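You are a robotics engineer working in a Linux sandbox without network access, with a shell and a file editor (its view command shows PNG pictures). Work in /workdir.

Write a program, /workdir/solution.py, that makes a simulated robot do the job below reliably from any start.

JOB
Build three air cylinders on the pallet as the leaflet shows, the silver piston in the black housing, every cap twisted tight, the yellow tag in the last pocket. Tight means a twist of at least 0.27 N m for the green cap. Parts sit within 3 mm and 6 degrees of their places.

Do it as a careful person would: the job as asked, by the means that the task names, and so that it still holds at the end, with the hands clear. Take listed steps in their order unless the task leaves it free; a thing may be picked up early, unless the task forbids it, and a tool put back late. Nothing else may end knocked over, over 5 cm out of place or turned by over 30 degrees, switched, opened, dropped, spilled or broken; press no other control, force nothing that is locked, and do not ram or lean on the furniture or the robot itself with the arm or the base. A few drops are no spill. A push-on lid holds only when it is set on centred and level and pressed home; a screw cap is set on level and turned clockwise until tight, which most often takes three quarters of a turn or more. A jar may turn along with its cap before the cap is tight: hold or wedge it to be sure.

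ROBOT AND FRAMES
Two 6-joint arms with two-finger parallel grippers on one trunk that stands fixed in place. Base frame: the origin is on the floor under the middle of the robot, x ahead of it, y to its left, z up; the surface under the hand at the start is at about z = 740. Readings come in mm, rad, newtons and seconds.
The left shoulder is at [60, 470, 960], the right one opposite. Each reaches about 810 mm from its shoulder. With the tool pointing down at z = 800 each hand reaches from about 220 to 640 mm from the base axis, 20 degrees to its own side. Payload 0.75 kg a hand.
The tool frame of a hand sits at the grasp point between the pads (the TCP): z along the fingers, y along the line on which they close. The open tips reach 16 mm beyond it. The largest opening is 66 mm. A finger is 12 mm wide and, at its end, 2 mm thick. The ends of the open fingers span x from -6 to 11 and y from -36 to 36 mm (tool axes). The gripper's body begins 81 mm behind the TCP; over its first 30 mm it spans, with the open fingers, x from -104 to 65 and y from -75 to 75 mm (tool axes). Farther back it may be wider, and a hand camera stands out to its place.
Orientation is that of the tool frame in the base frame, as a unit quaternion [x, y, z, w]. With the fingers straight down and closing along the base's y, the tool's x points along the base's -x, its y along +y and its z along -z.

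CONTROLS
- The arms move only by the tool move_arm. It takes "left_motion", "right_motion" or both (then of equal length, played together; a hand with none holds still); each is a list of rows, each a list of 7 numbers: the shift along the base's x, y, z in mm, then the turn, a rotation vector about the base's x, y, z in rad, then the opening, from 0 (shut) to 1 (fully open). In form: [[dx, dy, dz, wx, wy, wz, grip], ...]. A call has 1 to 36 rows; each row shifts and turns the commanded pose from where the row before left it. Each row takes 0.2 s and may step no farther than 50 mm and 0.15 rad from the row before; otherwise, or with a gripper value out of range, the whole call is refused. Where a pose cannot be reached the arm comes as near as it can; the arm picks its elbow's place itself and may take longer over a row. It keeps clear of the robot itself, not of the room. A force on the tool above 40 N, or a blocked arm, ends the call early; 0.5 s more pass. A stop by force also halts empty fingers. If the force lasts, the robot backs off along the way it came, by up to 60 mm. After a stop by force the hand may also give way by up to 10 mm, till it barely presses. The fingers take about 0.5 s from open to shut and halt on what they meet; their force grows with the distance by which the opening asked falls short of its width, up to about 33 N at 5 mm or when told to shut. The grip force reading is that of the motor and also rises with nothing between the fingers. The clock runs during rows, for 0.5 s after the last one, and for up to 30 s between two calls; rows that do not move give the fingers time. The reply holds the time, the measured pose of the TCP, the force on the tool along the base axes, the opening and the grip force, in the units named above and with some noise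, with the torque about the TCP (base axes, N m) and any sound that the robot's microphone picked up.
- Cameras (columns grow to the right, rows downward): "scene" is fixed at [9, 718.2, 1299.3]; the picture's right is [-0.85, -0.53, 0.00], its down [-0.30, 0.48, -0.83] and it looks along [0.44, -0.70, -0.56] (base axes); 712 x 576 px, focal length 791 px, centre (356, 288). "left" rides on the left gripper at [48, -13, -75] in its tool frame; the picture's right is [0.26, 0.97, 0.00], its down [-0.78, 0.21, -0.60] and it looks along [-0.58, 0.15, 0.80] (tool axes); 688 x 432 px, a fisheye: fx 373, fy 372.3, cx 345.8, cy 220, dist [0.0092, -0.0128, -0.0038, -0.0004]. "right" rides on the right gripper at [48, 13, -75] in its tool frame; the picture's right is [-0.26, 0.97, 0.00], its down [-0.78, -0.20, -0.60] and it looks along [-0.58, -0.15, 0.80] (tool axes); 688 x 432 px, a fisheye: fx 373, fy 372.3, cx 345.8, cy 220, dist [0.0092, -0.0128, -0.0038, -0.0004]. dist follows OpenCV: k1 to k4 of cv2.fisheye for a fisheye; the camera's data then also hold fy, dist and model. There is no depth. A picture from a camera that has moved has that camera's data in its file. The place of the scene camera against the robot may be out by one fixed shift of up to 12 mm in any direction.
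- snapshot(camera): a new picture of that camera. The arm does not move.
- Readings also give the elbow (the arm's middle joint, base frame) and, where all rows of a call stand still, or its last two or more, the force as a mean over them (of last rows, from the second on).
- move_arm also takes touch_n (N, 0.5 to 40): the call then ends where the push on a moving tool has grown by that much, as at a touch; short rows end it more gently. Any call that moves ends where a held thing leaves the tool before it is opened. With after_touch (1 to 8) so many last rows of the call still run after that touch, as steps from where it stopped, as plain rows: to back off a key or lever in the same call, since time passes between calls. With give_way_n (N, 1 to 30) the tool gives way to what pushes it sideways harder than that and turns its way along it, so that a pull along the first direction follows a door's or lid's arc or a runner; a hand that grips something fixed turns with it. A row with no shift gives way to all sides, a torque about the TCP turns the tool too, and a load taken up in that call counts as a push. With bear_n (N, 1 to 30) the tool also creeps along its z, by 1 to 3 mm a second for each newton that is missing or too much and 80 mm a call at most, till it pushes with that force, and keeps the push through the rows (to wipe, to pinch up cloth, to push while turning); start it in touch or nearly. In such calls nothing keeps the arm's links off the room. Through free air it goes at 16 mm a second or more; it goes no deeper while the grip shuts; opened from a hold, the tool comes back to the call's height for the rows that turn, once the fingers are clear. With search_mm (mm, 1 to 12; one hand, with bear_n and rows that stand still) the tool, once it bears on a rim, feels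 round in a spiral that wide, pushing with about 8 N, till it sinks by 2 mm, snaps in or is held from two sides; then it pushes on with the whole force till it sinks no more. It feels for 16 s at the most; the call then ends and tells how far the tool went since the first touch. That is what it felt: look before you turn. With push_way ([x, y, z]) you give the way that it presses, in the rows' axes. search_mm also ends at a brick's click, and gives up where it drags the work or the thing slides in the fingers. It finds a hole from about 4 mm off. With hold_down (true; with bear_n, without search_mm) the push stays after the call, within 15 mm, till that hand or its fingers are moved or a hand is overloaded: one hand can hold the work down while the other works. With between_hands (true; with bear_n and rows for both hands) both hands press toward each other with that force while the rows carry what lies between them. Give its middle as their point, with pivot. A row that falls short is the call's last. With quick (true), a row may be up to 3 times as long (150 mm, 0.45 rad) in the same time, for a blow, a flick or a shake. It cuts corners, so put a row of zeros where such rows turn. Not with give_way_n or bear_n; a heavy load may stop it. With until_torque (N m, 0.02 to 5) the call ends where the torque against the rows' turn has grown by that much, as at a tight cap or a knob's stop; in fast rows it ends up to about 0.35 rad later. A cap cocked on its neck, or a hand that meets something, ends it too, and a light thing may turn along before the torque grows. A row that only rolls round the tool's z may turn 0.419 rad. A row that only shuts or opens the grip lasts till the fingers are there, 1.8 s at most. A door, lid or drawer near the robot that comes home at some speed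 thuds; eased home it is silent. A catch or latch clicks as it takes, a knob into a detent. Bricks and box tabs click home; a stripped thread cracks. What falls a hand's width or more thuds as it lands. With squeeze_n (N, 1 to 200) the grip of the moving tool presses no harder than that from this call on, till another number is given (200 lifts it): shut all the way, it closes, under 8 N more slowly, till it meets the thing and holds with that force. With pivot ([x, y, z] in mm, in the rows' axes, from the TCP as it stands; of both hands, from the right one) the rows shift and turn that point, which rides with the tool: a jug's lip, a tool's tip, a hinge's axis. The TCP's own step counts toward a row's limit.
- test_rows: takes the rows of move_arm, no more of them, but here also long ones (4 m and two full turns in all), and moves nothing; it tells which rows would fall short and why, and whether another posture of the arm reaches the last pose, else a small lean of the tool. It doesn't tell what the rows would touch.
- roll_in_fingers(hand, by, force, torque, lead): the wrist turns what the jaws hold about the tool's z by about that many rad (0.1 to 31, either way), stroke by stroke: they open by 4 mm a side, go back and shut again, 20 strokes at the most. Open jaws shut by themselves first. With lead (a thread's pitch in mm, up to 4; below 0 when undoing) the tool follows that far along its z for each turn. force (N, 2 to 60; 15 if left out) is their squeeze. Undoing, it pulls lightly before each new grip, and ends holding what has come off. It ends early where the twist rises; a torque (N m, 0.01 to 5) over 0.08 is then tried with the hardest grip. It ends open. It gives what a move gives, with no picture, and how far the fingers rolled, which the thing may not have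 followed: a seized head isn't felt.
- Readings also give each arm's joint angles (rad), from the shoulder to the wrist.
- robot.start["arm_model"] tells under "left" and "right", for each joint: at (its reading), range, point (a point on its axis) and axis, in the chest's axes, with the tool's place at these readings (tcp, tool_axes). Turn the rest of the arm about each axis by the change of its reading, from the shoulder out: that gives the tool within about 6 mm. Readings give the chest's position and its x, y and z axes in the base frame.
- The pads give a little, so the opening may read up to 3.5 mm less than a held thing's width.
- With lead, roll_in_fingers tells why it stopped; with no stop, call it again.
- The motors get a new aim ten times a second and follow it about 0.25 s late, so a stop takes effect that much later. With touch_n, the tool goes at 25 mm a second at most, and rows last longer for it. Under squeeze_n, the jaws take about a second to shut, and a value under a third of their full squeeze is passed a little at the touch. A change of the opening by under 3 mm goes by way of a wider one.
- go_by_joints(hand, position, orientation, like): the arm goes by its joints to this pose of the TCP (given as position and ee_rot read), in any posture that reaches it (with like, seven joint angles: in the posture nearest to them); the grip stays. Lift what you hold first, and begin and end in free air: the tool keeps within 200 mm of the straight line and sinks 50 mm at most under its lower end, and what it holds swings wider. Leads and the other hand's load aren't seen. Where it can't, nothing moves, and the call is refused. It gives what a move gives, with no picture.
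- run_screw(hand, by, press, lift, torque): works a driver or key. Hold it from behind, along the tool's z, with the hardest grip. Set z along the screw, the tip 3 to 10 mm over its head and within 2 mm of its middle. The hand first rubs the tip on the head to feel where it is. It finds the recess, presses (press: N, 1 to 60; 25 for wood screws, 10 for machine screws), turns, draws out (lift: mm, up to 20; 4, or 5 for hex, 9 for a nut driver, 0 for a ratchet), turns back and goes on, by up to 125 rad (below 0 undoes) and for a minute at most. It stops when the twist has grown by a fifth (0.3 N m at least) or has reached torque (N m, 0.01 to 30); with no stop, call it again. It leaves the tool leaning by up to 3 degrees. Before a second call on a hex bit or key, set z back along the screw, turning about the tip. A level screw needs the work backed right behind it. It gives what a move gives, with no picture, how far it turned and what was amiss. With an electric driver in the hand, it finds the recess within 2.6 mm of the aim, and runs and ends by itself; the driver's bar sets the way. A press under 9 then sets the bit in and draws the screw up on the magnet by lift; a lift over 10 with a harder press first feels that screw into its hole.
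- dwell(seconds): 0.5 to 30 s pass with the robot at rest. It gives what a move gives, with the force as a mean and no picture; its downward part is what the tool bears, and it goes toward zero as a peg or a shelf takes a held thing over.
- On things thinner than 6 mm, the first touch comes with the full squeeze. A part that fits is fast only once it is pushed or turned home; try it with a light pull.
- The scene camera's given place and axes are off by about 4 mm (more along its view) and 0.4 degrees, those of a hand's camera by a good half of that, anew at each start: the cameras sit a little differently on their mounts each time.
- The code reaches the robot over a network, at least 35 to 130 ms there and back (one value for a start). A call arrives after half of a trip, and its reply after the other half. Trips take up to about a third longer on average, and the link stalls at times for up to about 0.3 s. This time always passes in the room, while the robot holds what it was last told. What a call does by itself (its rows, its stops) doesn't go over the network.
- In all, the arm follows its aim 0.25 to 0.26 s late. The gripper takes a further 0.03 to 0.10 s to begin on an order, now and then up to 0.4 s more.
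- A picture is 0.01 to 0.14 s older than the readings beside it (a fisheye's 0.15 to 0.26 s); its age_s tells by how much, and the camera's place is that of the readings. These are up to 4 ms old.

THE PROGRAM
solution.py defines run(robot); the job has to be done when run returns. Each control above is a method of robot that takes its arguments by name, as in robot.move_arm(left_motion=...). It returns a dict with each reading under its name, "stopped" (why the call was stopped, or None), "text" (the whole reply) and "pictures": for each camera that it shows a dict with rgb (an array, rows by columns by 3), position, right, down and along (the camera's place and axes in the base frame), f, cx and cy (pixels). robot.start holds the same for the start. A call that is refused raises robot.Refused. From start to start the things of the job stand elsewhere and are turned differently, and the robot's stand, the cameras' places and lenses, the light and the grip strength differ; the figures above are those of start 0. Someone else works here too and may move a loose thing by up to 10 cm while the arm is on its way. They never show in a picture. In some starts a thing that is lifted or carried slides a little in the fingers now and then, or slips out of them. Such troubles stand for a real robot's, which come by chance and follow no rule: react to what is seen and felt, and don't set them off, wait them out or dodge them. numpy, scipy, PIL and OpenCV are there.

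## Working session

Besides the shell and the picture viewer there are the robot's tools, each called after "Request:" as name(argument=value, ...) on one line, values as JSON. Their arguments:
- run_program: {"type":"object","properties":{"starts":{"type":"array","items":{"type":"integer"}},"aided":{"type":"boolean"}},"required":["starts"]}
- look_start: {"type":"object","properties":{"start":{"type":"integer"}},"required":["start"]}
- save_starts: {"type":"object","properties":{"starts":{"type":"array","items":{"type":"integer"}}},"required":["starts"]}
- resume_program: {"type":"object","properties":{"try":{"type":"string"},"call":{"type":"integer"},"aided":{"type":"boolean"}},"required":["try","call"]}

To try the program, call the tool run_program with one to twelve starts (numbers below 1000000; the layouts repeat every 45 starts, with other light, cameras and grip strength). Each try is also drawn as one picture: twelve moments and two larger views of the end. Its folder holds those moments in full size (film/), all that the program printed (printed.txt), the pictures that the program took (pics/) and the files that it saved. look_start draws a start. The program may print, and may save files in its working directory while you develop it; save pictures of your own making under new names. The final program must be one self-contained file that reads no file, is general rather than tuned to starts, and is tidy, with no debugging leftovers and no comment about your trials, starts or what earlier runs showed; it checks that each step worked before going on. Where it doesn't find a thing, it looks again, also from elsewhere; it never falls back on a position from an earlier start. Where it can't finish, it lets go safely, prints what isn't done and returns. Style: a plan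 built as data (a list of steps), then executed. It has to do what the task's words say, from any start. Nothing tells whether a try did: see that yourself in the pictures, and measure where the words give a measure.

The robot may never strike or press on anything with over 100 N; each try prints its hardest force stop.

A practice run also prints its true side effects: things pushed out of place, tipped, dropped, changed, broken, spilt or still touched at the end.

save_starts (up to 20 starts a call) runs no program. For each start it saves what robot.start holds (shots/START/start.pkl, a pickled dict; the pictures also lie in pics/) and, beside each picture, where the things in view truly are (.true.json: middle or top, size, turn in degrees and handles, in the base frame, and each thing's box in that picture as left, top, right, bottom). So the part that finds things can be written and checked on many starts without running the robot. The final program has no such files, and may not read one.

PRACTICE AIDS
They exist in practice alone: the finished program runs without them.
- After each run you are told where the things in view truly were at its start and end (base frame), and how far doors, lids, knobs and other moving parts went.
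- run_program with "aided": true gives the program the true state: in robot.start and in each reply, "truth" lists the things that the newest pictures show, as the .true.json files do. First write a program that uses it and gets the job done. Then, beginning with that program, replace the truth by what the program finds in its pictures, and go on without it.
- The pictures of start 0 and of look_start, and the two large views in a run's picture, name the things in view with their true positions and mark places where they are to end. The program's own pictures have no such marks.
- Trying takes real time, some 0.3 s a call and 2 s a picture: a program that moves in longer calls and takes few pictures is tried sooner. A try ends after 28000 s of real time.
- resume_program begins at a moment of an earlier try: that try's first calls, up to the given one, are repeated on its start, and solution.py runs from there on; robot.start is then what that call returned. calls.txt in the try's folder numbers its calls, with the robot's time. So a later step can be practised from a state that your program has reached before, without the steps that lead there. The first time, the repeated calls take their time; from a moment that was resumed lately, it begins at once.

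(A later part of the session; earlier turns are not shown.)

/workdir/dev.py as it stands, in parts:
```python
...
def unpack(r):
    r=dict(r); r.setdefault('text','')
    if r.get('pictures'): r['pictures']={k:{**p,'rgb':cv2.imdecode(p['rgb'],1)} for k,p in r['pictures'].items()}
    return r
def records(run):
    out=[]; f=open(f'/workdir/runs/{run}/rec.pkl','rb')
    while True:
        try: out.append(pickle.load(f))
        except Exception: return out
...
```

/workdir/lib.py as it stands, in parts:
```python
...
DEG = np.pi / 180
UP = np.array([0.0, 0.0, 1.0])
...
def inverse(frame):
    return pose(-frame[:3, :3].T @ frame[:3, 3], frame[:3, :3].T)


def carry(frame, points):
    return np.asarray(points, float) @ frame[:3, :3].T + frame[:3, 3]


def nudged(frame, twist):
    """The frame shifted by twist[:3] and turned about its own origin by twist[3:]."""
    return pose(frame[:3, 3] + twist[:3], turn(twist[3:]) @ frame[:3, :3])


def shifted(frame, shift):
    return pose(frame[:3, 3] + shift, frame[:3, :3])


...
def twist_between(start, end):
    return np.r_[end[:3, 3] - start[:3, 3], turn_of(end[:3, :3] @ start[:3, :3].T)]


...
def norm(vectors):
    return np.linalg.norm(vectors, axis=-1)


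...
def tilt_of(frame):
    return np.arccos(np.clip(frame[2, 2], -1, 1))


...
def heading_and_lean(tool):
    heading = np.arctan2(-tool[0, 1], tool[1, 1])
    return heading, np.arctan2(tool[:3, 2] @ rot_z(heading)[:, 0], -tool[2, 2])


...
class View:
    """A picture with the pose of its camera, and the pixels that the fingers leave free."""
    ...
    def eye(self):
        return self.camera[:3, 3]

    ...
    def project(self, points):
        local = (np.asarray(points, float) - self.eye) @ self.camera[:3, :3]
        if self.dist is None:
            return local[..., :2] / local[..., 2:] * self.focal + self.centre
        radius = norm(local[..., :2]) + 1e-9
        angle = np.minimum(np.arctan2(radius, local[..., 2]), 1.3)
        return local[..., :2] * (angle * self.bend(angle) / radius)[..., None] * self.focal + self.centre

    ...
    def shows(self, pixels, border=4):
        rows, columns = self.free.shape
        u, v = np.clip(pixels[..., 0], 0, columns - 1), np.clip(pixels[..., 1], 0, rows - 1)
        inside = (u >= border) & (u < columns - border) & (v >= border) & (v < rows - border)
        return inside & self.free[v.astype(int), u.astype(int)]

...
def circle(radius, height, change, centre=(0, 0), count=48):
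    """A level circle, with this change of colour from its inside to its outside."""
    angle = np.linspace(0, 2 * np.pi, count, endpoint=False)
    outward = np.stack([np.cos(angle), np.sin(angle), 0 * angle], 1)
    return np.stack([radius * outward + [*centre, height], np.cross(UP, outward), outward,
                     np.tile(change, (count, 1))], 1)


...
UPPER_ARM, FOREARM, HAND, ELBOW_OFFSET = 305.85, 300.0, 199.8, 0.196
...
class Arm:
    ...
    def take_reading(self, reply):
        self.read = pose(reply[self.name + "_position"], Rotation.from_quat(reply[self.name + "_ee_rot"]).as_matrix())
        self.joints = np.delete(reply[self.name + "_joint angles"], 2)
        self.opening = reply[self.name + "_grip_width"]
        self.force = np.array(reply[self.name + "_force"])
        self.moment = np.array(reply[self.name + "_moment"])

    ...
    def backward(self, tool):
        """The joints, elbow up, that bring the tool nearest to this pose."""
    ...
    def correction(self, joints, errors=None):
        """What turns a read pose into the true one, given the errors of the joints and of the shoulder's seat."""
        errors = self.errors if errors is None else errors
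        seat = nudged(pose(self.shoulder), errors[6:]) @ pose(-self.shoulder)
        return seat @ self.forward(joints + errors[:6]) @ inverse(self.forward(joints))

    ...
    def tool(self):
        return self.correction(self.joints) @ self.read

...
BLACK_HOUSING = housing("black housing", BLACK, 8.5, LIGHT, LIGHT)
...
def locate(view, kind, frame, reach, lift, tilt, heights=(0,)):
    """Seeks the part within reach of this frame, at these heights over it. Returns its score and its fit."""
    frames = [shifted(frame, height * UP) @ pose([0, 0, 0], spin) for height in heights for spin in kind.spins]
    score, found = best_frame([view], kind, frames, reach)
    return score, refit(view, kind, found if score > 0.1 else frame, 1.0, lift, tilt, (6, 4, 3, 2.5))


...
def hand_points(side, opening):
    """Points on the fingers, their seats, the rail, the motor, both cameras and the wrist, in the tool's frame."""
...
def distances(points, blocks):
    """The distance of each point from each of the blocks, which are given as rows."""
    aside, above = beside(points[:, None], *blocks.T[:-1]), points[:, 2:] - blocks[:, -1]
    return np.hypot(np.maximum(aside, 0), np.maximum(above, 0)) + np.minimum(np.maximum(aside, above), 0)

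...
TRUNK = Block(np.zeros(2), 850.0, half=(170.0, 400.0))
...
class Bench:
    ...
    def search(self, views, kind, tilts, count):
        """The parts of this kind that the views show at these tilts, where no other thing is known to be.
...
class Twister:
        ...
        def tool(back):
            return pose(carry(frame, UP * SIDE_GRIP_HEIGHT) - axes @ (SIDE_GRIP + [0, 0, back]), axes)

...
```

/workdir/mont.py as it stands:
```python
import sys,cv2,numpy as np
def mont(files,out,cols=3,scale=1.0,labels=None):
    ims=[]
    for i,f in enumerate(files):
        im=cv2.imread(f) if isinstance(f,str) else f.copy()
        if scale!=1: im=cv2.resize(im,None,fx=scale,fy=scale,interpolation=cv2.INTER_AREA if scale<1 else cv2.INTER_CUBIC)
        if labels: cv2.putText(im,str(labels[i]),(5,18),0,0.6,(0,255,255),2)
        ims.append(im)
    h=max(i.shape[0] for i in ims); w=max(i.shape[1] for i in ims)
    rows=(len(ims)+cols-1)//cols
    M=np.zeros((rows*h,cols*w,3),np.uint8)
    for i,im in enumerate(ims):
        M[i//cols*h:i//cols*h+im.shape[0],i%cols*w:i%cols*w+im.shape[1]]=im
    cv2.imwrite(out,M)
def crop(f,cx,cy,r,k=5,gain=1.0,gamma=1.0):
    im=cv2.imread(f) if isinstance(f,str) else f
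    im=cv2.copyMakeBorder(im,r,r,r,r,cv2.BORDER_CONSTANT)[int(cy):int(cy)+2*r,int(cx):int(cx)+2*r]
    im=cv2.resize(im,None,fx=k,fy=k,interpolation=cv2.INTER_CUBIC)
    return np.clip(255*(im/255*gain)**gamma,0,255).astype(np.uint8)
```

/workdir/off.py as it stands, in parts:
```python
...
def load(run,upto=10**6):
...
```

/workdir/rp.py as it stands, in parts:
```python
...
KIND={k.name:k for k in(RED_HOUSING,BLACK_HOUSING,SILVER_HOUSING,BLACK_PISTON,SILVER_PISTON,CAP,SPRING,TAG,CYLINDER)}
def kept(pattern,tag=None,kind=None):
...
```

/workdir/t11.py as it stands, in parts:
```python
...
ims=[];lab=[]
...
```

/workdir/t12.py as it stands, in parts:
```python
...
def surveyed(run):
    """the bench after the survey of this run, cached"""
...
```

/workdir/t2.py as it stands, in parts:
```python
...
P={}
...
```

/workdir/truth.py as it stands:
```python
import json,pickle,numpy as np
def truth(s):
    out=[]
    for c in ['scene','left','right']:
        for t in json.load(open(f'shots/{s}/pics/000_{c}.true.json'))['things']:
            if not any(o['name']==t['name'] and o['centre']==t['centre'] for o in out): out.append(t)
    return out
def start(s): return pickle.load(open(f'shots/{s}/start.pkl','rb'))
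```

View /workdir/v/a.png

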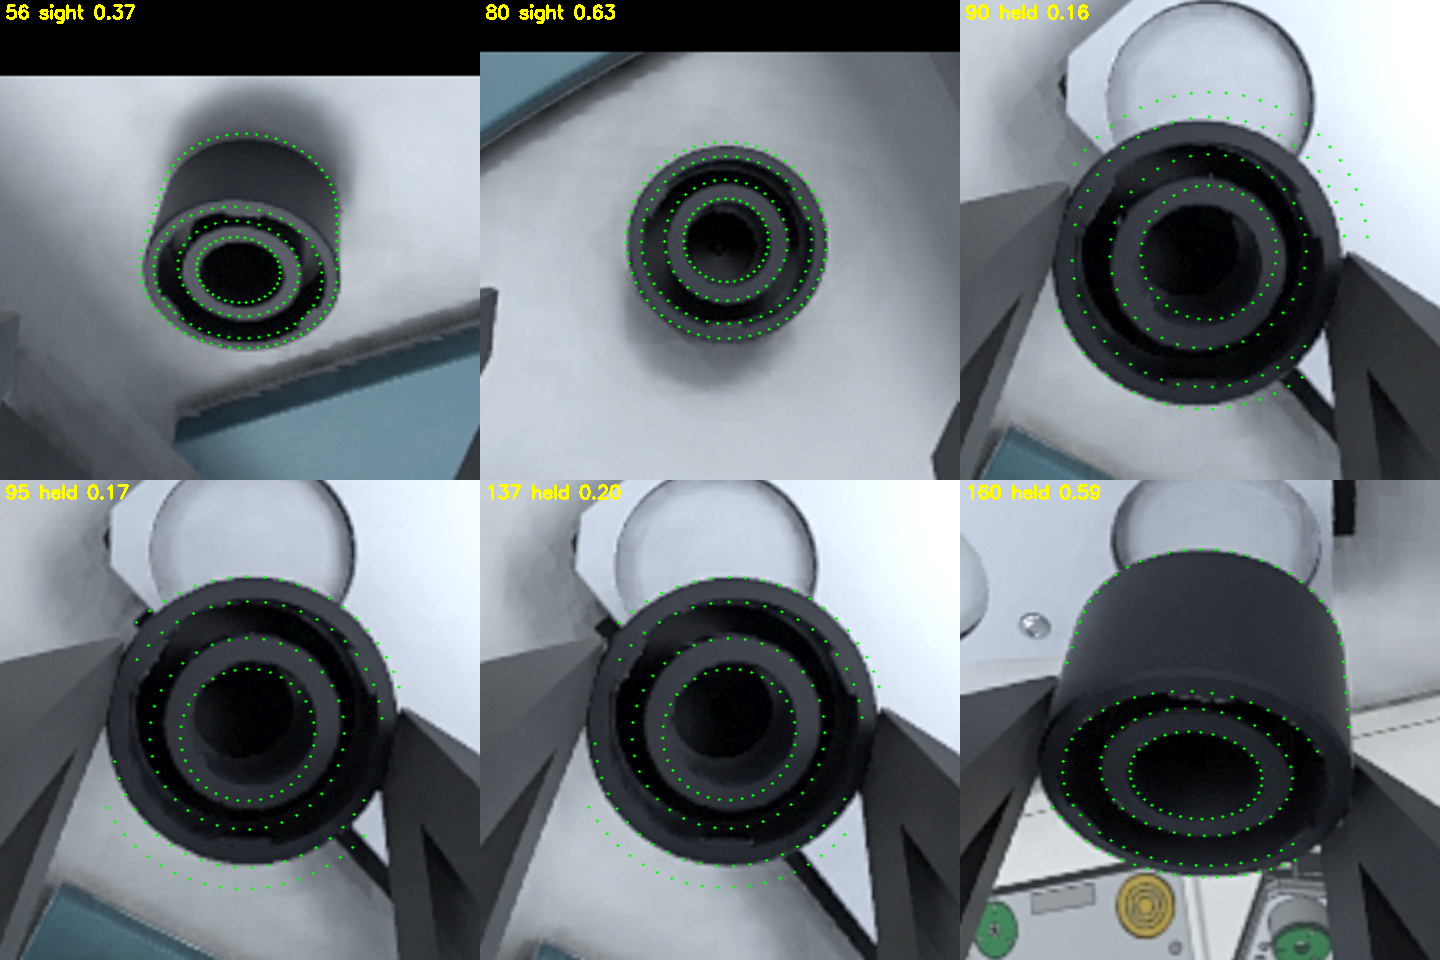

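```bash
cd /workdir && cat > t26.py <<'E'
from rp import *
dev.log=lambda *a:0
for v in kept('042_start2',('sight','held'),('black housing',)):
    fr=v.k['frame']
    s,fit=locate(v,BLACK_HOUSING,fr,8,2.0,0.025,(3,0,-3,-6,-9,-12))
    print(v.n,v.tag,'%.2f'%s,fit.matched,fit.shown,twist_between(fr,fit.frame)*[1,1,1,57,57,57],(inverse(v.tool)@fit.frame)[:3,3])
import collections
rows=[]
for v in kept('0[34][078]_start*',('held',)):
    k=KIND[v.k['kind']]
    if k.drop: continue
    fr=v.k['frame']
    s0,f0=locate(v,k,fr,5,1.0,0.025)
    s,fit=locate(v,k,fr,6,1.5,0.025,(0,-3,-6,-9))
    d=(fit.frame-f0.frame)[:3,3]
    if norm(d)>1.2: print(v.run,v.n,k.name,'%.2f %.2f'%(s0,s),'%.2f %.2f'%(f0.share,fit.share),(f0.frame-fr)[:3,3],(fit.frame-fr)[:3,3])
    rows.append(norm(d))
print(len(rows))
E
timeout 570 python t26.py; grep -n "def fit_outline" -A48 src/b_view.py
```

```text
56 sight 0.43 158 194 [-1.78 -2.38 -0.43 -0.19 -0.11  0.  ] [10.42 -1.06 95.31]
80 sight 0.69 145 180 [-0.34 -0.83  1.11 -0.27 -0.2  -0.  ] [-2.57 -0.26 91.73]
90 held 0.58 84 164 [-0.01  0.43 -9.77  0.22 -0.48  0.  ] [-6.92 -0.09 38.45]
95 held 0.59 89 162 [-0.89  3.05 -8.72  0.09 -1.42  0.  ] [-6.58 -0.03 37.45]
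105 held 0.58 78 161 [-1.28 -0.68 -8.52  0.52  0.51 -0.  ] [-7.21  0.2  37.63]
112 held 0.59 75 161 [-1.08 -0.6  -7.91  0.39  0.57 -0.  ] [-7.12  0.23 37.6 ]
122 held 0.58 83 162 [-1.21 -0.93 -7.17 -0.07 -0.42  0.  ] [-6.66 -0.12 37.39]
131 held 0.59 89 162 [-1.23 -0.76 -7.45  0.43 -0.4  -0.  ] [-6.95 -0.29 37.48]
137 held 0.57 90 161 [-1.12 -0.89 -6.97  0.32 -0.22 -0.  ] [-6.64 -0.17 37.07]
143 held 0.63 92 162 [-1.02  0.77 -7.55  0.28  0.18 -0.  ] [-7.09  0.1  37.38]
152 sight 0.46 151 194 [ 4.67 -0.45 -1.18  0.15 -0.25  0.  ] [13.25  1.55 92.7 ]
160 held 0.58 102 167 [ 1.01 -0.32 -0.18 -0.14 -0.54  0.  ] [10.05  0.48 31.  ]
037_start10 408 green cap 0.49 0.52 0.93 0.78 [ 0.29 -0.05 -0.  ] [ 1.06 -1.44 -1.33]
037_start10 487 cylinder 0.37 0.46 0.93 0.59 [ 0.11  0.02 -0.07] [ 3.42 -5.23 -3.93]
037_start10 608 cylinder 0.20 0.28 0.67 0.27 [-0.06  0.69  0.2 ] [ 3.78  1.27 -6.07]
037_start12 305 green cap 0.36 0.44 0.81 0.36 [-0.17 -0.47  0.38] [ 3.71  3.28 -4.82]
037_start12 382 cylinder 0.39 0.40 0.84 0.60 [-0.05 -0.16  0.13] [ 1.03  2.93 -1.81]
037_start12 409 green cap 0.37 0.43 0.81 0.54 [ 0.27 -0.77  0.25] [ 0.7   2.13 -1.59]
037_start12 515 green cap 0.34 0.42 0.71 0.56 [ 1.14 -1.22  0.34] [ 2.99 -5.9  -1.92]
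037_start15 369 cylinder 0.40 0.40 0.86 0.82 [-0.58 -0.12  0.25] [ 0.35  0.24 -0.51]
037_start15 396 green cap 0.48 0.55 0.98 0.65 [ 0.37 -0.35  0.25] [ 1.09 -3.21 -1.72]
037_start15 453 green cap 0.44 0.48 0.98 0.66 [ 0.23  0.19 -0.06] [ 3.89  0.25 -2.67]
037_start15 473 green cap 0.48 0.53 0.89 0.64 [0.2  0.29 0.5 ] [ 3.19  1.96 -1.86]
037_start15 496 green cap 0.51 0.56 0.96 0.58 [-0.51  0.26  0.69] [ 2.99  1.49 -1.74]
037_start15 515 green cap 0.52 0.56 0.95 0.61 [-0.42  0.29  0.58] [ 2.82  0.72 -1.71]
037_start16 962 cylinder 0.33 0.42 0.69 0.58 [-0.44  0.35 -0.2 ] [ 0.82  1.   -1.62]
037_start17 437 cylinder 0.42 0.50 0.94 0.35 [ 0.03  0.48 -0.32] [ 5.46  1.36 -5.13]
037_start17 465 green cap 0.46 0.52 0.89 0.67 [ 0.17 -0.05 -0.17] [ 2.24 -1.49 -1.87]
037_start17 590 green cap 0.40 0.44 0.82 0.73 [ 0.35 -0.06 -0.11] [ 1.58 -0.81 -1.56]
037_start7 80 red housing 0.62 0.62 0.64 0.45 [0.71 0.38 0.44] [ 4.56  2.67 -1.85]
037_start7 453 green cap 0.47 0.54 0.89 0.62 [ 0.79 -0.66  0.35] [ 2.83 -3.41 -1.91]
037_start9 88 silver housing 0.55 0.56 0.61 0.65 [-0.45 -0.11 -0.49] [ 0.79  0.48 -1.39]
037_start9 280 green cap 0.53 0.58 0.98 0.75 [1.45 0.03 0.96] [ 2.89 -0.16 -0.44]
037_start9 367 cylinder 0.45 0.50 0.98 0.98 [0.35 0.02 0.05] [ 1.49 -0.91 -0.87]
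037_start9 391 green cap 0.33 0.42 0.75 0.51 [ 0.36  0.04 -0.06] [ 2.37 -4.54 -2.34]
037_start9 475 cylinder 0.30 0.35 0.87 0.81 [-0.03 -0.27  0.03] [ 3.34  0.33 -1.49]
037_start9 501 green cap 0.49 0.55 0.96 0.61 [0.98 0.31 0.78] [ 4.13  0.6  -1.32]
037_start9 654 cylinder 0.41 0.42 0.96 0.84 [-0.02 -0.41  0.07] [ 1.22  0.61 -1.13]
038_start14 424 green cap 0.35 0.42 0.75 0.52 [ 0.99 -0.31  0.2 ] [ 4.7  -3.85 -2.15]
038_start19 528 cylinder 0.43 0.45 0.96 0.94 [ 0.09  0.13 -0.03] [ 1.21 -0.73 -1.04]
038_start20 552 cylinder 0.47 0.47 0.98 0.92 [-0.32  0.26 -0.11] [ 0.58 -0.35 -0.9 ]
038_start21 346 cylinder 0.43 0.48 0.96 0.39 [0.54 0.02 0.03] [ 5.33 -3.23 -4.79]
038_start21 368 green cap 0.45 0.53 0.89 0.53 [0.33 0.07 0.36] [ 3.39 -1.93 -2.  ]
038_start21 520 cylinder 0.47 0.49 0.96 0.84 [-0.12  0.08 -0.17] [ 1.01  0.57 -1.1 ]
038_start21 548 green cap 0.47 0.52 0.98 0.87 [ 0.39  0.31 -0.01] [ 1.54  0.47 -1.01]
038_start22 386 cylinder 0.48 0.51 0.98 0.94 [-0.12 -0.02 -0.1 ] [-0.27 -1.1  -0.88]
038_start22 415 green cap 0.48 0.57 0.91 0.43 [ 0.18  0.07 -0.09] [ 6.08 -3.44 -4.67]
038_start22 564 green cap 0.51 0.57 0.98 0.47 [ 0.42 -0.47  0.26] [ 2.05 -5.17 -4.3 ]
038_start23 432 green cap 0.48 0.52 0.93 0.77 [ 0.38 -0.5   0.  ] [ 1.64 -3.06 -1.94]
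038_start23 517 cylinder 0.45 0.48 0.98 0.92 [ 0.03 -0.18 -0.04] [ 0.92  0.58 -0.85]
038_start23 539 green cap 0.37 0.40 0.81 0.64 [ 0.74 -0.1   0.56] [ 2.32 -1.12 -1.43]
038_start24 444 cylinder 0.45 0.47 0.98 0.80 [0.39 0.51 0.31] [ 1.75 -0.49 -0.88]
038_start24 452 cylinder 0.43 0.48 0.98 0.86 [-0.06  0.03 -0.  ] [ 1.09 -0.8  -0.96]
038_start24 475 green cap 0.45 0.51 0.89 0.67 [ 1.07 -0.42 -0.03] [ 3.29 -1.68 -1.72]
038_start24 555 cylinder 0.33 0.39 0.96 0.28 [0.78 0.3  0.14] [ 5.8  -5.41 -6.3 ]
038_start24 669 cylinder 0.40 0.46 0.90 0.55 [0.24 0.   0.09] [ 4.35 -4.33 -3.58]
038_start30 417 cylinder 0.33 0.39 0.96 0.71 [0.36 0.46 0.01] [ 3.51 -0.08 -1.59]
038_start30 549 cylinder 0.47 0.49 0.98 0.90 [ 0.28  0.19 -0.23] [ 1.26  0.85 -1.09]
038_start30 574 green cap 0.41 0.48 0.78 0.60 [ 0.33 -0.63  0.15] [ 0.73 -5.44 -1.98]
038_start43 317 green cap 0.45 0.49 0.87 0.78 [0.22 0.49 0.03] [ 1.    0.84 -1.01]
038_start43 493 green cap 0.44 0.52 0.84 0.65 [ 0.99 -0.58 -0.05] [ 2.74 -3.21 -2.09]
038_start43 588 cylinder 0.47 0.48 1.00 0.96 [ 0.05 -0.03  0.07] [ 1.01  0.6  -0.74]
038_start43 616 green cap 0.49 0.53 0.93 0.71 [0.7  0.09 0.49] [ 1.61 -1.4  -0.97]
038_start44 699 cylinder 0.38 0.38 0.75 0.63 [ 0.15 -0.09  0.1 ] [ 1.27 -0.09 -0.63]
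040_start31 559 green cap 0.52 0.55 0.94 0.78 [ 0.23 -0.79  0.46] [ 0.47 -2.16 -0.79]
040_start31 692 cylinder 0.33 0.35 0.98 0.82 [ 0.51 -0.67 -0.04] [ 0.75 -3.37 -1.57]
040_start32 341 cylinder 0.41 0.46 0.98 0.89 [-0.15 -0.8  -0.06] [ 0.05 -2.34 -1.1 ]
040_start32 365 green cap 0.48 0.55 0.95 0.61 [-0.17  0.12  0.4 ] [ 2.31 -1.92 -1.71]
040_start33 356 cylinder 0.42 0.43 0.98 0.87 [-0.2  -0.68  0.14] [ 0.05 -2.37 -0.98]
040_start33 382 green cap 0.48 0.56 0.88 0.60 [-0.03  0.27  0.2 ] [ 1.7  -1.75 -1.64]
040_start33 518 green cap 0.48 0.48 0.93 0.56 [ 0.39 -0.38  0.86] [-0.35 -2.84 -1.8 ]
040_start33 870 silver housing 0.42 0.56 0.57 0.59 [-0.78  0.16 -1.55] [ 0.67 -0.51 -3.23]
040_start34 436 cylinder 0.40 0.44 0.91 0.43 [-0.41  0.14  0.11] [ 0.38 -6.19 -4.88]
040_start34 461 green cap 0.47 0.56 0.84 0.65 [ 0.25 -1.01  0.16] [ 0.55 -3.95 -1.71]
040_start34 544 cylinder 0.39 0.42 0.98 0.91 [ 0.01 -0.21 -0.28] [ 1.34  0.77 -1.36]
040_start34 570 green cap 0.39 0.43 0.85 0.75 [ 0.24 -0.02 -0.04] [ 1.12 -0.48 -1.02]
040_start34 971 silver housing 0.37 0.38 0.88 0.73 [ 0.12 -1.08  0.23] [ 0.76  0.86 -3.24]
040_start35 414 cylinder 0.34 0.41 0.98 0.57 [ 0.43 -0.37 -0.18] [ 5.09 -4.71 -4.01]
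040_start36 379 green cap 0.51 0.55 0.98 0.87 [0.27 0.16 0.42] [ 1.18  0.24 -0.41]
040_start36 460 cylinder 0.37 0.39 1.00 0.89 [ 0.01 -0.29  0.05] [ 1.38  0.72 -1.1 ]
040_start37 350 cylinder 0.37 0.40 0.95 0.87 [-0.03  0.26  0.02] [ 1.8  -0.52 -1.3 ]
040_start37 358 cylinder 0.37 0.40 0.95 0.49 [-0.12 -0.03  0.05] [ 5.56 -2.42 -4.58]
040_start37 380 green cap 0.47 0.52 0.95 0.68 [-0.21  0.28  0.31] [ 1.73 -2.78 -2.  ]
040_start37 519 cylinder 0.38 0.40 1.00 0.87 [ 0.13 -0.26 -0.01] [ 1.58  0.99 -1.34]
040_start37 547 green cap 0.39 0.42 0.85 0.63 [0.31 0.13 0.14] [ 2.09 -0.64 -1.7 ]
040_start38 42 red housing 0.59 0.61 0.88 0.46 [-0.42 -0.36  0.21] [ 2.41 -0.32 -1.04]
040_start38 326 green cap 0.26 0.36 0.55 0.34 [ 0.71 -0.01  0.23] [ 5.43 -0.31 -2.38]
040_start38 450 green cap 0.46 0.50 0.83 0.59 [ 0.48 -0.46  0.4 ] [ 0.93 -2.45 -1.43]
040_start38 583 cylinder 0.34 0.36 1.00 0.82 [ 0.12 -0.21  0.07] [ 0.5  -3.19 -1.63]
040_start39 399 green cap 0.46 0.52 0.89 0.70 [ 0.12 -0.27  0.37] [ 0.79 -3.75 -1.92]
040_start39 539 cylinder 0.40 0.41 0.98 0.80 [-0.22 -0.42  0.24] [ 1.6   0.85 -1.29]
040_start39 560 green cap 0.50 0.55 0.98 0.84 [-0.1  -0.57  0.13] [-0.22 -1.48 -0.78]
040_start40 379 green cap 0.44 0.49 0.83 0.68 [ 0.07  0.31 -0.03] [ 1.32 -2.14 -1.82]
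040_start40 464 cylinder 0.34 0.38 0.98 0.60 [ 0.18 -0.09 -0.01] [ 4.84  3.97 -3.69]
040_start40 573 cylinder 0.23 0.26 0.73 0.68 [-0.37 -0.15 -0.11] [ 0.84  0.04 -0.91]
040_start41 45 red housing 0.55 0.57 0.89 0.25 [0.85 0.53 0.63] [ 5.35  2.88 -3.53]
040_start41 404 green cap 0.52 0.54 0.95 0.61 [0.17 0.09 0.84] [ 0.5  -3.64 -1.63]
040_start41 483 cylinder 0.28 0.30 0.98 0.83 [ 0.19 -0.31  0.04] [ 1.12 -3.24 -1.3 ]
040_start41 511 green cap 0.34 0.47 0.98 0.42 [0.18 0.   0.3 ] [ 0.06 -5.26 -4.69]
040_start41 605 cylinder 0.32 0.34 0.91 0.80 [0.05 0.21 0.07] [ 1.29 -0.92 -1.13]
040_start42 43 red housing 0.59 0.61 0.79 0.34 [0.45 0.03 0.73] [ 5.79 -3.6  -5.1 ]
327
185:def fit_outline(views, outline_at, expected, covariance, reaches, start=None, faint=0.015, noise=0.8):
186-    """The pose near the expected one at which the outline lies on the edges of the views.
187-
188-    outline_at gives the outline as it is seen from a point of the thing's own frame.
189-    """
190-    fit = Fit(expected if start is None else start, covariance)
191-    prior = np.linalg.inv(covariance)
192-    for reach in reaches:
193-        slopes, misses, shown = [np.zeros((0, 6))], [np.zeros(0)], 0
194-        for view in views:
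195-            outline = outline_at(carry(inverse(fit.frame), view.eye))
196-            places, pixels, normals, changes = projected_outline(view, outline, fit.frame)
197-            if len(places):
198-                offset, strength = nearest_edges(view, pixels, normals, changes, reach)
199-                slope = np.stack([np.sum((view.project(places + 0.01 * axis) - pixels) * normals, 1)
200-                                  for axis in np.eye(3)], 1) / 0.01
201-                slopes.append(np.c_[slope, np.cross(places - fit.frame[:3, 3], slope)][strength > faint])
202-                misses.append(offset[strength > faint])
203-                shown += len(places)
204-        slopes, misses = np.concatenate(slopes), np.concatenate(misses)
205-        step, so_far = np.zeros(6), twist_between(expected, fit.frame)
206-        for width in np.array([3, 2, 1.4, 1, 1]) * max(0.5, reach / 6):
207-            weights = 1 / (1 + ((misses - slopes @ step) / width) ** 2) ** 2 / (noise * max(1, reach / 3)) ** 2
208-            information = (slopes.T * weights) @ slopes + prior
209-            step = np.linalg.solve(information, (slopes.T * weights) @ misses - prior @ so_far)
210-        matched = int(np.sum(abs(misses - slopes @ step) < 0.8))
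211-        fit = Fit(nudged(fit.frame, step), np.linalg.inv(information), matched, shown)
212-    return fit
213-
214-
215-def outline_scores(view, outline_at, frame, shifts):
216-    """For each shift of the frame, how well the view's edges run along the outline (1 at best, 0 by chance).
217-
218-    Edges that all run one way count for little. Also gives the share of the outline that the view shows.
219-    """
220-    outline = outline_at(carry(inverse(frame), view.eye))
221-    _, pixels, normals, changes = projected_outline(view, outline, frame)
222-    if not len(pixels):
223-        return np.zeros(len(shifts)), 0.0
224-    pixels = np.float32(pixels) + np.float32(view.drift(frame[:3, 3], shifts))
225-    known, (u, v) = changes.any(1), np.float32(normals.T)
226-    changes = np.float32(np.where(known[:, None], changes, LIGHT))
227-    by_u, by_v = (np.einsum("spc,pc->sp", sample(image, pixels), changes) for image in view.slopes)
228-    across, along = by_u * u + by_v * v, by_u * v - by_v * u
229-    grain = np.float32(np.maximum(GRAIN * abs(changes @ LIGHT), TINT_GRAIN))
230-    scores = np.where(known, across * abs(across), across ** 2 - along ** 2) / (across ** 2 + along ** 2 + grain ** 2)
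231-    uu, vv, uv = (scores @ weights / len(u) for weights in (u * u, v * v, u * v))
232-    return 2 * np.sqrt(np.maximum(uu * vv - uv ** 2, 0)) * (uu + vv > 0), len(u) / len(outline)
233-
```

```bash
cd /workdir && cat > t27.py <<'E'
from rp import *
import collections,sys
dev.log=lambda *a:0
out=[]
for i,v in enumerate(kept(sys.argv[1],('held',))):
    k=KIND[v.k['kind']]; fr=v.k['frame']
    if tilt_of(fr)>0.5: continue
    fits={s:locate(v,k,shifted(fr,s*UP),5,0.2 if k.drop else 1.0,0.025)[1] for s in (9,7.5,6,4.5,3,1.5,0,-1.5,-3,-4.5,-6,-9)}
    out.append((v.run,v.n,k.name,{s:(f.share,f.matched,(f.frame-fr)[:3,3]) for s,f in fits.items()}))
pickle.dump(out,open('v/t27_%s.pkl'%sys.argv[2],'wb'))
E
(timeout 560 python t27.py '040_start3[1256789]' a & timeout 560 python t27.py '03[78]_start[12][0-4]' b; wait); cat > t28.py <<'E'
import pickle,numpy as np,collections
np.set_printoptions(precision=2,suppress=True)
out=pickle.load(open('v/t27_a.pkl','rb'))+pickle.load(open('v/t27_b.pkl','rb'))
K=sorted({o[2] for o in out})
for k in K:
    O=[o for o in out if o[2]==k]
    print(k,len(O),'share min/10%/med',np.percentile([o[3][0][0] for o in O],[0,10,50]))
    for bonus in (0.1,0.2,9):
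        row=[]
        for slide in (0,3,4.5,6,9):
            e=[]
            for o in O:
                d=o[3]; c=max((slide,slide-3,slide-6,slide-9),key=lambda s:d[s][0]+bonus*(s==slide))
                e.append(np.linalg.norm((d[c][2]-d[0][2])[:2]))
            row.append('%.2f'%np.mean(np.array(e)>1.2))
        print('   ',bonus,row)
E
python t28.py; grep -h -B0 -A1 "sunk" runs/03[78]_start*/log.txt runs/040_start*/log.txt | python -c "
import sys,re,numpy as np
L=sys.stdin.read().split('\n'); r=[]
for a,b in zip(L,L[1:]):
    if 'sunk' in a and 'pushed' in b:
        z=lambda s: float(re.search(r'\[(.*?)\]',s).group(1).split()[2]); r.append((z(a),z(b)))
r=np.array(r); print(len(r)); print(r[r[:,0]>-0.8].round(1).tolist())"
```

```text
black housing 16 share min/10%/med [0.49 0.59 0.64]
    0.1 ['0.00', '0.00', '0.06', '0.00', '0.00']
    0.2 ['0.00', '0.06', '0.50', '0.19', '0.00']
    9 ['0.00', '0.06', '0.69', '1.00', '0.81']
black piston 34 share min/10%/med [0.37 0.58 0.91]
    0.1 ['0.03', '0.24', '0.26', '0.15', '0.21']
    0.2 ['0.00', '0.32', '0.41', '0.15', '0.21']
    9 ['0.00', '0.65', '0.91', '0.94', '0.91']
cylinder 47 share min/10%/med [0.67 0.74 0.96]
    0.1 ['0.00', '0.15', '0.06', '0.00', '0.00']
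    0.2 ['0.00', '0.47', '0.11', '0.00', '0.00']
    9 ['0.00', '0.57', '0.87', '0.94', '0.72']
green cap 46 share min/10%/med [0.55 0.76 0.92]
    0.1 ['0.00', '0.07', '0.09', '0.04', '0.04']
    0.2 ['0.00', '0.20', '0.11', '0.04', '0.04']
    9 ['0.00', '0.37', '0.63', '0.74', '0.57']
red housing 17 share min/10%/med [0.58 0.64 0.71]
    0.1 ['0.00', '0.06', '0.00', '0.00', '0.00']
    0.2 ['0.00', '0.12', '0.12', '0.00', '0.00']
    9 ['0.00', '0.18', '0.35', '0.94', '0.65']
silver housing 16 share min/10%/med [0.53 0.55 0.6 ]
    0.1 ['0.00', '0.31', '0.31', '0.06', '0.06']
    0.2 ['0.00', '0.31', '0.38', '0.12', '0.06']
    9 ['0.00', '0.31', '0.75', '0.94', '0.88']
silver piston 16 share min/10%/med [0.5  0.57 0.67]
    0.1 ['0.12', '0.62', '0.75', '0.62', '0.56']
    0.2 ['0.00', '0.62', '0.88', '0.81', '0.62']
    9 ['0.00', '0.69', '0.88', '0.88', '0.81']
spring 50 share min/10%/med [0.37 0.51 0.6 ]
    0.1 ['0.00', '0.70', '0.68', '0.64', '0.60']
    0.2 ['0.00', '0.82', '0.82', '0.76', '0.64']
    9 ['0.00', '0.86', '0.86', '0.96', '0.94']
yellow tag 16 share min/10%/med [0.72 0.82 0.86]
    0.1 ['0.00', '0.06', '0.00', '0.00', '0.00']
    0.2 ['0.00', '0.06', '0.00', '0.00', '0.00']
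    9 ['0.00', '0.06', '0.00', '0.12', '0.69']
228
[[-0.1, -4.0], [-0.6, -3.9], [0.6, -2.9], [-0.6, -4.6], [0.1, -3.1], [-0.4, -4.7], [-0.3, -0.3], [0.0, -3.8], [-0.0, -3.2], [-0.6, -3.7], [-0.1, -3.9], [-0.6, -4.3], [-0.4, -3.9], [-0.8, -1.1], [-0.7, -4.0], [-0.7, -0.8], [-0.1, -3.5], [-0.1, -3.3], [-0.3, -3.8], [0.2, -0.5], [-0.1, -3.4], [0.1, -3.5], [-0.6, -4.3], [-0.3, -4.3]]
```

```bash
cd /workdir && cat > t29.py <<'E'
from t12 import *
b=surveyed('042_start12'); R=dev.records('042_start12'); arm=b.arms[0]
for n,(name,k,r) in enumerate(R):
    if r.get('stopped') or n in (293,296):
        arm.take_reading(r); P=carry(arm.tool,hand_points(arm.side,50)); i=P[:,0].argmin()
        print(n,name,arm.tool[:3,3],np.array(heading_and_lean(arm.tool))/DEG,'minx',P[i],hand_points(arm.side,50)[i],'force',arm.force,'elbow',r['right_elbow'],'wrist',arm.tool[:3,3]-HAND*arm.tool[:3,2],arm.joints)
E
python t29.py; ls runs/042_start12/film | head -20
```

```text
00_0s.png
01_24s.png
02_48s.png
03_98s.png
04_127s.png
05_163s.png
06_193s.png
07_245s.png
08_332s.png
09_411s.png
10_490s.png
11_606s.pngTraceback (most recent call last):
  File "/workdir/t29.py", line 5, in <module>
    arm.take_reading(r); P=carry(arm.tool,hand_points(arm.side,50)); i=P[:,0].argmin()
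    ~~~~~~~~~~~~~~~~^^^
  File "/workdir/lib.py", line 426, in take_reading
    self.read = pose(reply[self.name + "_position"], Rotation.from_quat(reply[self.name + "_ee_rot"]).as_matrix())
                     ~~~~~^^^^^^^^^^^^^^^^^^^^^^^^^
KeyError: 'right_position'
```

```bash
cd /workdir && sed -i "s/if r.get('stopped') or n in (293,296):/if r.get('stopped'):/" t29.py && python t29.py
```

```text
294 move_arm [286.36   6.15 817.33] [138.72 -34.84] minx [130.32  70.28 981.3 ] [ -35.   35. -230.] force [-2.  -7.7  3.1] elbow [127.8, -204.1, 1092.7] wrist [188.17  66.51 980.53] [ 1.32  0.92  1.05 -0.55  1.43 -0.85]
297 move_arm [287.82   3.82 818.42] [139.91 -35.36] minx [132.66  70.05 982.4 ] [ -35.   35. -230.] force [-2.8 -9.9  3.2] elbow [130.8, -202.8, 1095.5] wrist [190.57  67.39 980.97] [ 1.32  0.92  1.04 -0.55  1.45 -0.89]
300 move_arm [288.97   3.26 817.8 ] [138.78 -35.14] minx [134.6   70.84 981.97] [ -35.   35. -230.] force [-1.2 -5.3  3.5] elbow [130.7, -204.6, 1096.7] wrist [192.45  67.08 980.68] [ 1.31  0.92  1.04 -0.54  1.45 -0.88]
303 move_arm [288.38   2.71 819.53] [138.63 -35.76] minx [133.55  72.78 982.21] [ -35.   35. -230.] force [ -3.4 -10.1   2.6] elbow [130.1, -203.2, 1092.7] wrist [191.39  68.78 981.22] [ 1.32  0.93  1.03 -0.55  1.47 -0.88]
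306 move_arm [290.27   4.04 817.2 ] [140.23 -35.07] minx [135.3   68.75 981.97] [ -35.   35. -230.] force [0.8 1.8 4.7] elbow [130.3, -203.7, 1096.4] wrist [193.22  66.44 980.32] [ 1.31  0.92  1.04 -0.54  1.44 -0.9 ]
309 move_arm [288.27   3.49 818.08] [138.88 -35.28] minx [134.36  72.19 982.23] [ -35.   35. -230.] force [-1.  -5.1  4. ] elbow [129.3, -201.4, 1093.7] wrist [192.21  68.5  980.77] [ 1.31  0.93  1.03 -0.54  1.46 -0.88]
```

View /workdir/runs/042_start12/film/11_606s.png

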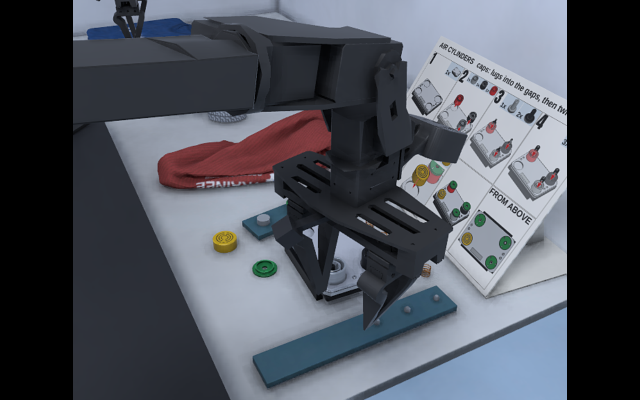

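```bash
cd /workdir && cat > t29.py <<'E'
from t12 import *
import glob
def near(arm,tool):
    L=hand_points(arm.side,50); P=carry(tool,L); d=distances(P,np.array([TRUNK.row]))[:,0]; i=d.argmin(); return d[i],P[i],L[i]
b=surveyed('042_start12'); R=dev.records('042_start12'); arm=b.arms[0]
for n,(name,k,r) in enumerate(R):
    if 'right_position' in r and not r.get('stopped'): last=r
    if r.get('stopped'):
        arm.take_reading(last); t=arm.read; rows=k['right_motion']; stop=int(r['stopped'].split('row ')[1].split()[0])
        for j,row in enumerate(rows):
            t=nudged(t,np.array(row[:6]))
            if j+1 in(stop-2,stop-1,stop): print(n,j+1,len(rows),t[:3,3],*near(arm,arm.correction(arm.backward(t))@t))
        if n>296: break
best=[]
for f in sorted(glob.glob('runs/0[34][0-9]_start*/rec.pkl'))[-70:]:
    run=f.split('/')[1]; m=(999,)
    for n,(name,k,r) in enumerate(dev.records(run)):
        if 'right_position' in r:
            for arm in b.arms:
                arm.take_reading(r)
                if arm.read[0,3]<330: m=min(m,(*near(arm,arm.read),run,n),key=lambda x:x[0])
    best.append(m)
for m in sorted(best,key=lambda x:x[0])[:12]: print(*m)
E
timeout 550 python t29.py
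```

```text
294 7 10 [318.87 -38.94 781.96] 7.234857777202706 [177.23  72.45 825.45] [-110.   25. -142.]
294 8 10 [323.78 -44.71 771.48] 12.249866293516845 [182.25  67.05 814.5 ] [-110.   25. -142.]
294 9 10 [326.52 -45.24 772.61] 14.849888050863655 [184.85  66.2  816.13] [-110.   25. -142.]
297 6 9 [318.43 -42.18 779.41] 6.801842698126393 [176.8   69.64 821.58] [-110.   25. -142.]
297 7 9 [323.64 -46.31 771.89] 12.041134688943487 [182.04  65.59 814.16] [-110.   25. -142.]
297 8 9 [326.26 -46.87 772.19] 14.560729248296411 [184.56  64.77 814.95] [-110.   25. -142.]
-9.565835653733075 [160.43  70.8  834.77] [ 65.    2.  -84.5] 039_start6 573
-8.305346257589719 [161.69  85.74 835.37] [-110.   25. -100.] 042_start12 292
-3.565057047067114 [166.43  34.52 838.61] [ 65.   2. -96.] 038_start19 138
4.194922611022889 [174.19  91.73 843.36] [ 18.  -75.  -89.5] 040_start39 790
5.639492286329374 [175.63 -60.73 850.39] [ 65.  -2. -96.] 037_start16 271
6.85125983148879 [176.85  22.86 842.78] [ 65.  -24.  -84.5] 036_start3 630
7.103660785159292 [176.07 -24.2  853.7 ] [-110.   25. -114.] 038_start22 134
7.403959234965782 [177.4  -26.8  845.06] [-18.  75. -78.] 037_start0 170
8.034116767320086 [178.03  99.91 848.01] [-33.  30. -78.] 036_start2 738
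8.368077550244578 [178.37  47.66 849.86] [ 65.  24. -96.] 039_start11 38
8.83830793205462 [177.42 -21.04 854.8 ] [ 23. -60. -78.] 040_start42 314
8.977822694481631 [178.98 -70.21 848.52] [ 18.  75. -78.] 042_start2 362
```

```bash
cd /workdir && cat > t30.py <<'E'
from t12 import *
b=surveyed('042_start12'); R=dev.records('042_start12'); ims=[];lab=[]
for n,(name,k,r) in enumerate(R):
    if 'right_position' in r: last=r
    if name=='snapshot':
        arm=b.arms[k['camera']=='left']; arm.take_reading(last); v=View(dev.unpack(r)['pictures'][arm.name]); v.camera=arm.correction(arm.joints)@v.camera
        E=lambda x,z: np.array([[x,y,z] for y in range(-400,401,10)])
        if v.shows(v.project(E(175,820))).sum()>25:
            im=v.rgb[...,::-1].copy(); im=np.uint8(255*(im/255)**0.6)
            for (x,z),c in (((170,850),(0,0,255)),((170,820),(0,255,0)),((185,820),(255,0,0)),((170,740),(0,255,255))):
                for p in v.project(E(x,z)): cv2.circle(im,tuple(np.int32(p)),1,c,-1)
            ims.append(im); lab.append('%d %s'%(n,v.eye.round()))
print(lab)
idx=np.linspace(0,len(ims)-1,4).astype(int)
mont([ims[i] for i in idx],'v/a.png',2,1,[lab[i] for i in idx])
E
python t30.py
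```

```text
['58 [ 294. -157.  906.]', '128 [ 199. -191. 1020.]', '136 [ 204.  -21. 1022.]', '139 [ 197.  291. 1021.]', '147 [ 200.  107. 1021.]', '230 [379.  77. 811.]', '238 [380.  78. 813.]']
```

View /workdir/v/a.png

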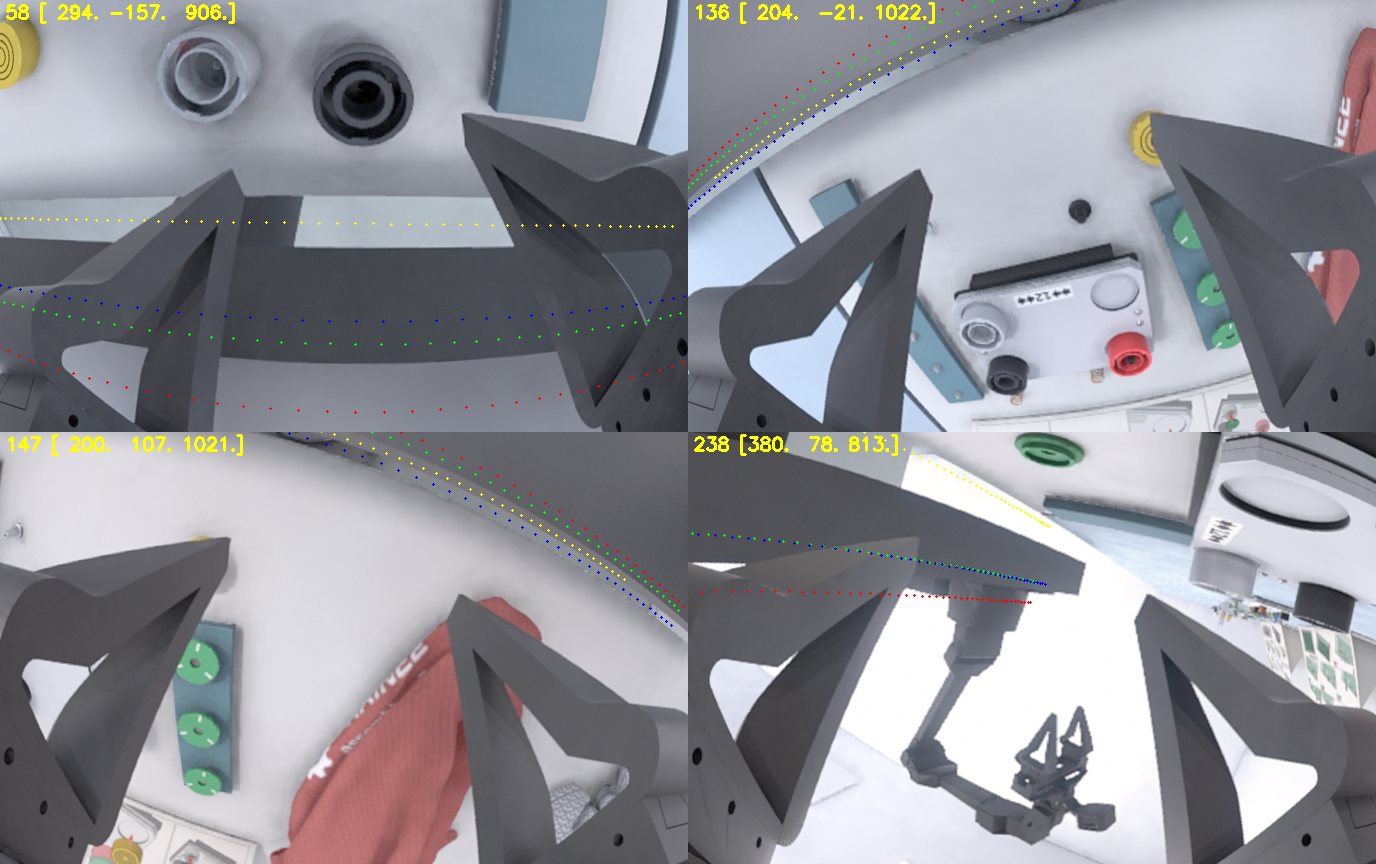

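```bash
cd /workdir && cat t5.py; (timeout 280 python t5.py "range(0,45,2)" > v/t5_old_a.txt & timeout 280 python t5.py "range(1,45,2)" > v/t5_old_b.txt; wait); tail -3 v/t5_old_a.txt | cut -c1-300; wc -l v/t5_old_*
```

```text
from off import *
from truth import truth,start
import time,sys
dev.log=lambda *a:0
def hl(t): return '%d/%d'%tuple(np.round(np.array(heading_and_lean(t))/DEG))
def true_bench(s):
    T=truth(s); b=Bench(Fake(start(s)),ALL); p=[t for t in T if 'pallet' in t['name']][0]
    b.calibration.set_pallet(pose(p['centre'],rot_z(p['yaw']*DEG)),1,.01)
    for t in T:
        c=np.array(t['centre'])
        if 'holder' in t['name']: b.holders.append(Block(c[:2],HOLDER_TOP,half=np.array(t['size'][:2])/2+1,yaw=t['yaw']*DEG))
        if t['name'] in KINDS:
            k=KINDS[t['name']]; lev=761 if k is CAP else 754 if c[2]>757 else 740
            ax=rot_z((t['yaw']+20*(k is CAP))*DEG) if t['tilt']<45 else rot_z(t['yaw']*DEG)@rot_y(k.tilts[-1])
            b.loose.append(Part(k,k.resting(ax,c,lev),lev))
    f='v/bench_028_start%d.pkl'%s
    if os.path.exists(f): b.leaflet,b.holders,b.cloth=pickle.load(open(f,'rb'))
    else:
        x=max([p['centre'][0]+165]+[q.middle[0]+q.kind.radius+25 for q in b.loose]+[h.centre[0]+max(h.half)*abs(np.sin(h.yaw))+10 for h in b.holders])
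        b.leaflet=pose([x,p['centre'][1],TABLE],rot_y(LEAFLET_LEAN-np.pi/2)@rot_z(-np.pi/2))
    b.note_area()
    b.ledges={p:(1,0.3) for p in POCKETS}
    return b
if __name__=='__main__':
  for s in eval(sys.argv[1]):
    b=true_bench(s); t0=time.time(); out=[]; n=0
    for step in PLAN:
        kind,pocket=step.kind,step.pocket
        if step.action!='fit':
            inside,b.filled[pocket]=b.filled[pocket],[]
            m=Planner(b,Part(CYLINDER,pose(b.pocket(pocket)-4*UP),771),pocket).next_move(); b.filled[pocket]=inside
            if m.cost>6: out.append('cyl %.0f'%m.cost)
            continue
        pl=min((Planner(b,p,pocket) for p in b.loose if p.kind is kind),key=lambda p:p.next_move(detours=False).cost); p=pl.part
        for leg in range(4):
            m=pl.next_move()
            if m.cost==np.inf: out.append('%s%s NONE %s'%(kind.name,'' if p.upright else '(L)',p.middle.round())); break
            n+=m.spot is not None
            if m.pick.cost+m.put.cost>10: out.append('%s%s %.0f+%.0f %s %s>%s%s'%(kind.name,'' if p.upright else '(L)',m.pick.cost,m.put.cost,m.pick.arm.name[0],hl(m.pick.tool),hl(m.put.tool),'' if m.spot is None else '*'))
            if m.spot is None: break
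            fr=m.put.tool@inverse(m.pick.tool)@p.frame
            p.frame=kind.settled(fr,TABLE); p.level=TABLE; pl=Planner(b,p,pocket)
        b.loose.remove(p); b.filled[pocket].append(kind)
    print(s,'%.0fs relays %d'%(time.time()-t0,n),'; '.join(out),flush=True)
40 7s relays 0 
42 13s relays 1 
44 15s relays 2 
  23 v/t5_old_a.txt
  22 v/t5_old_b.txt
  45 total
```

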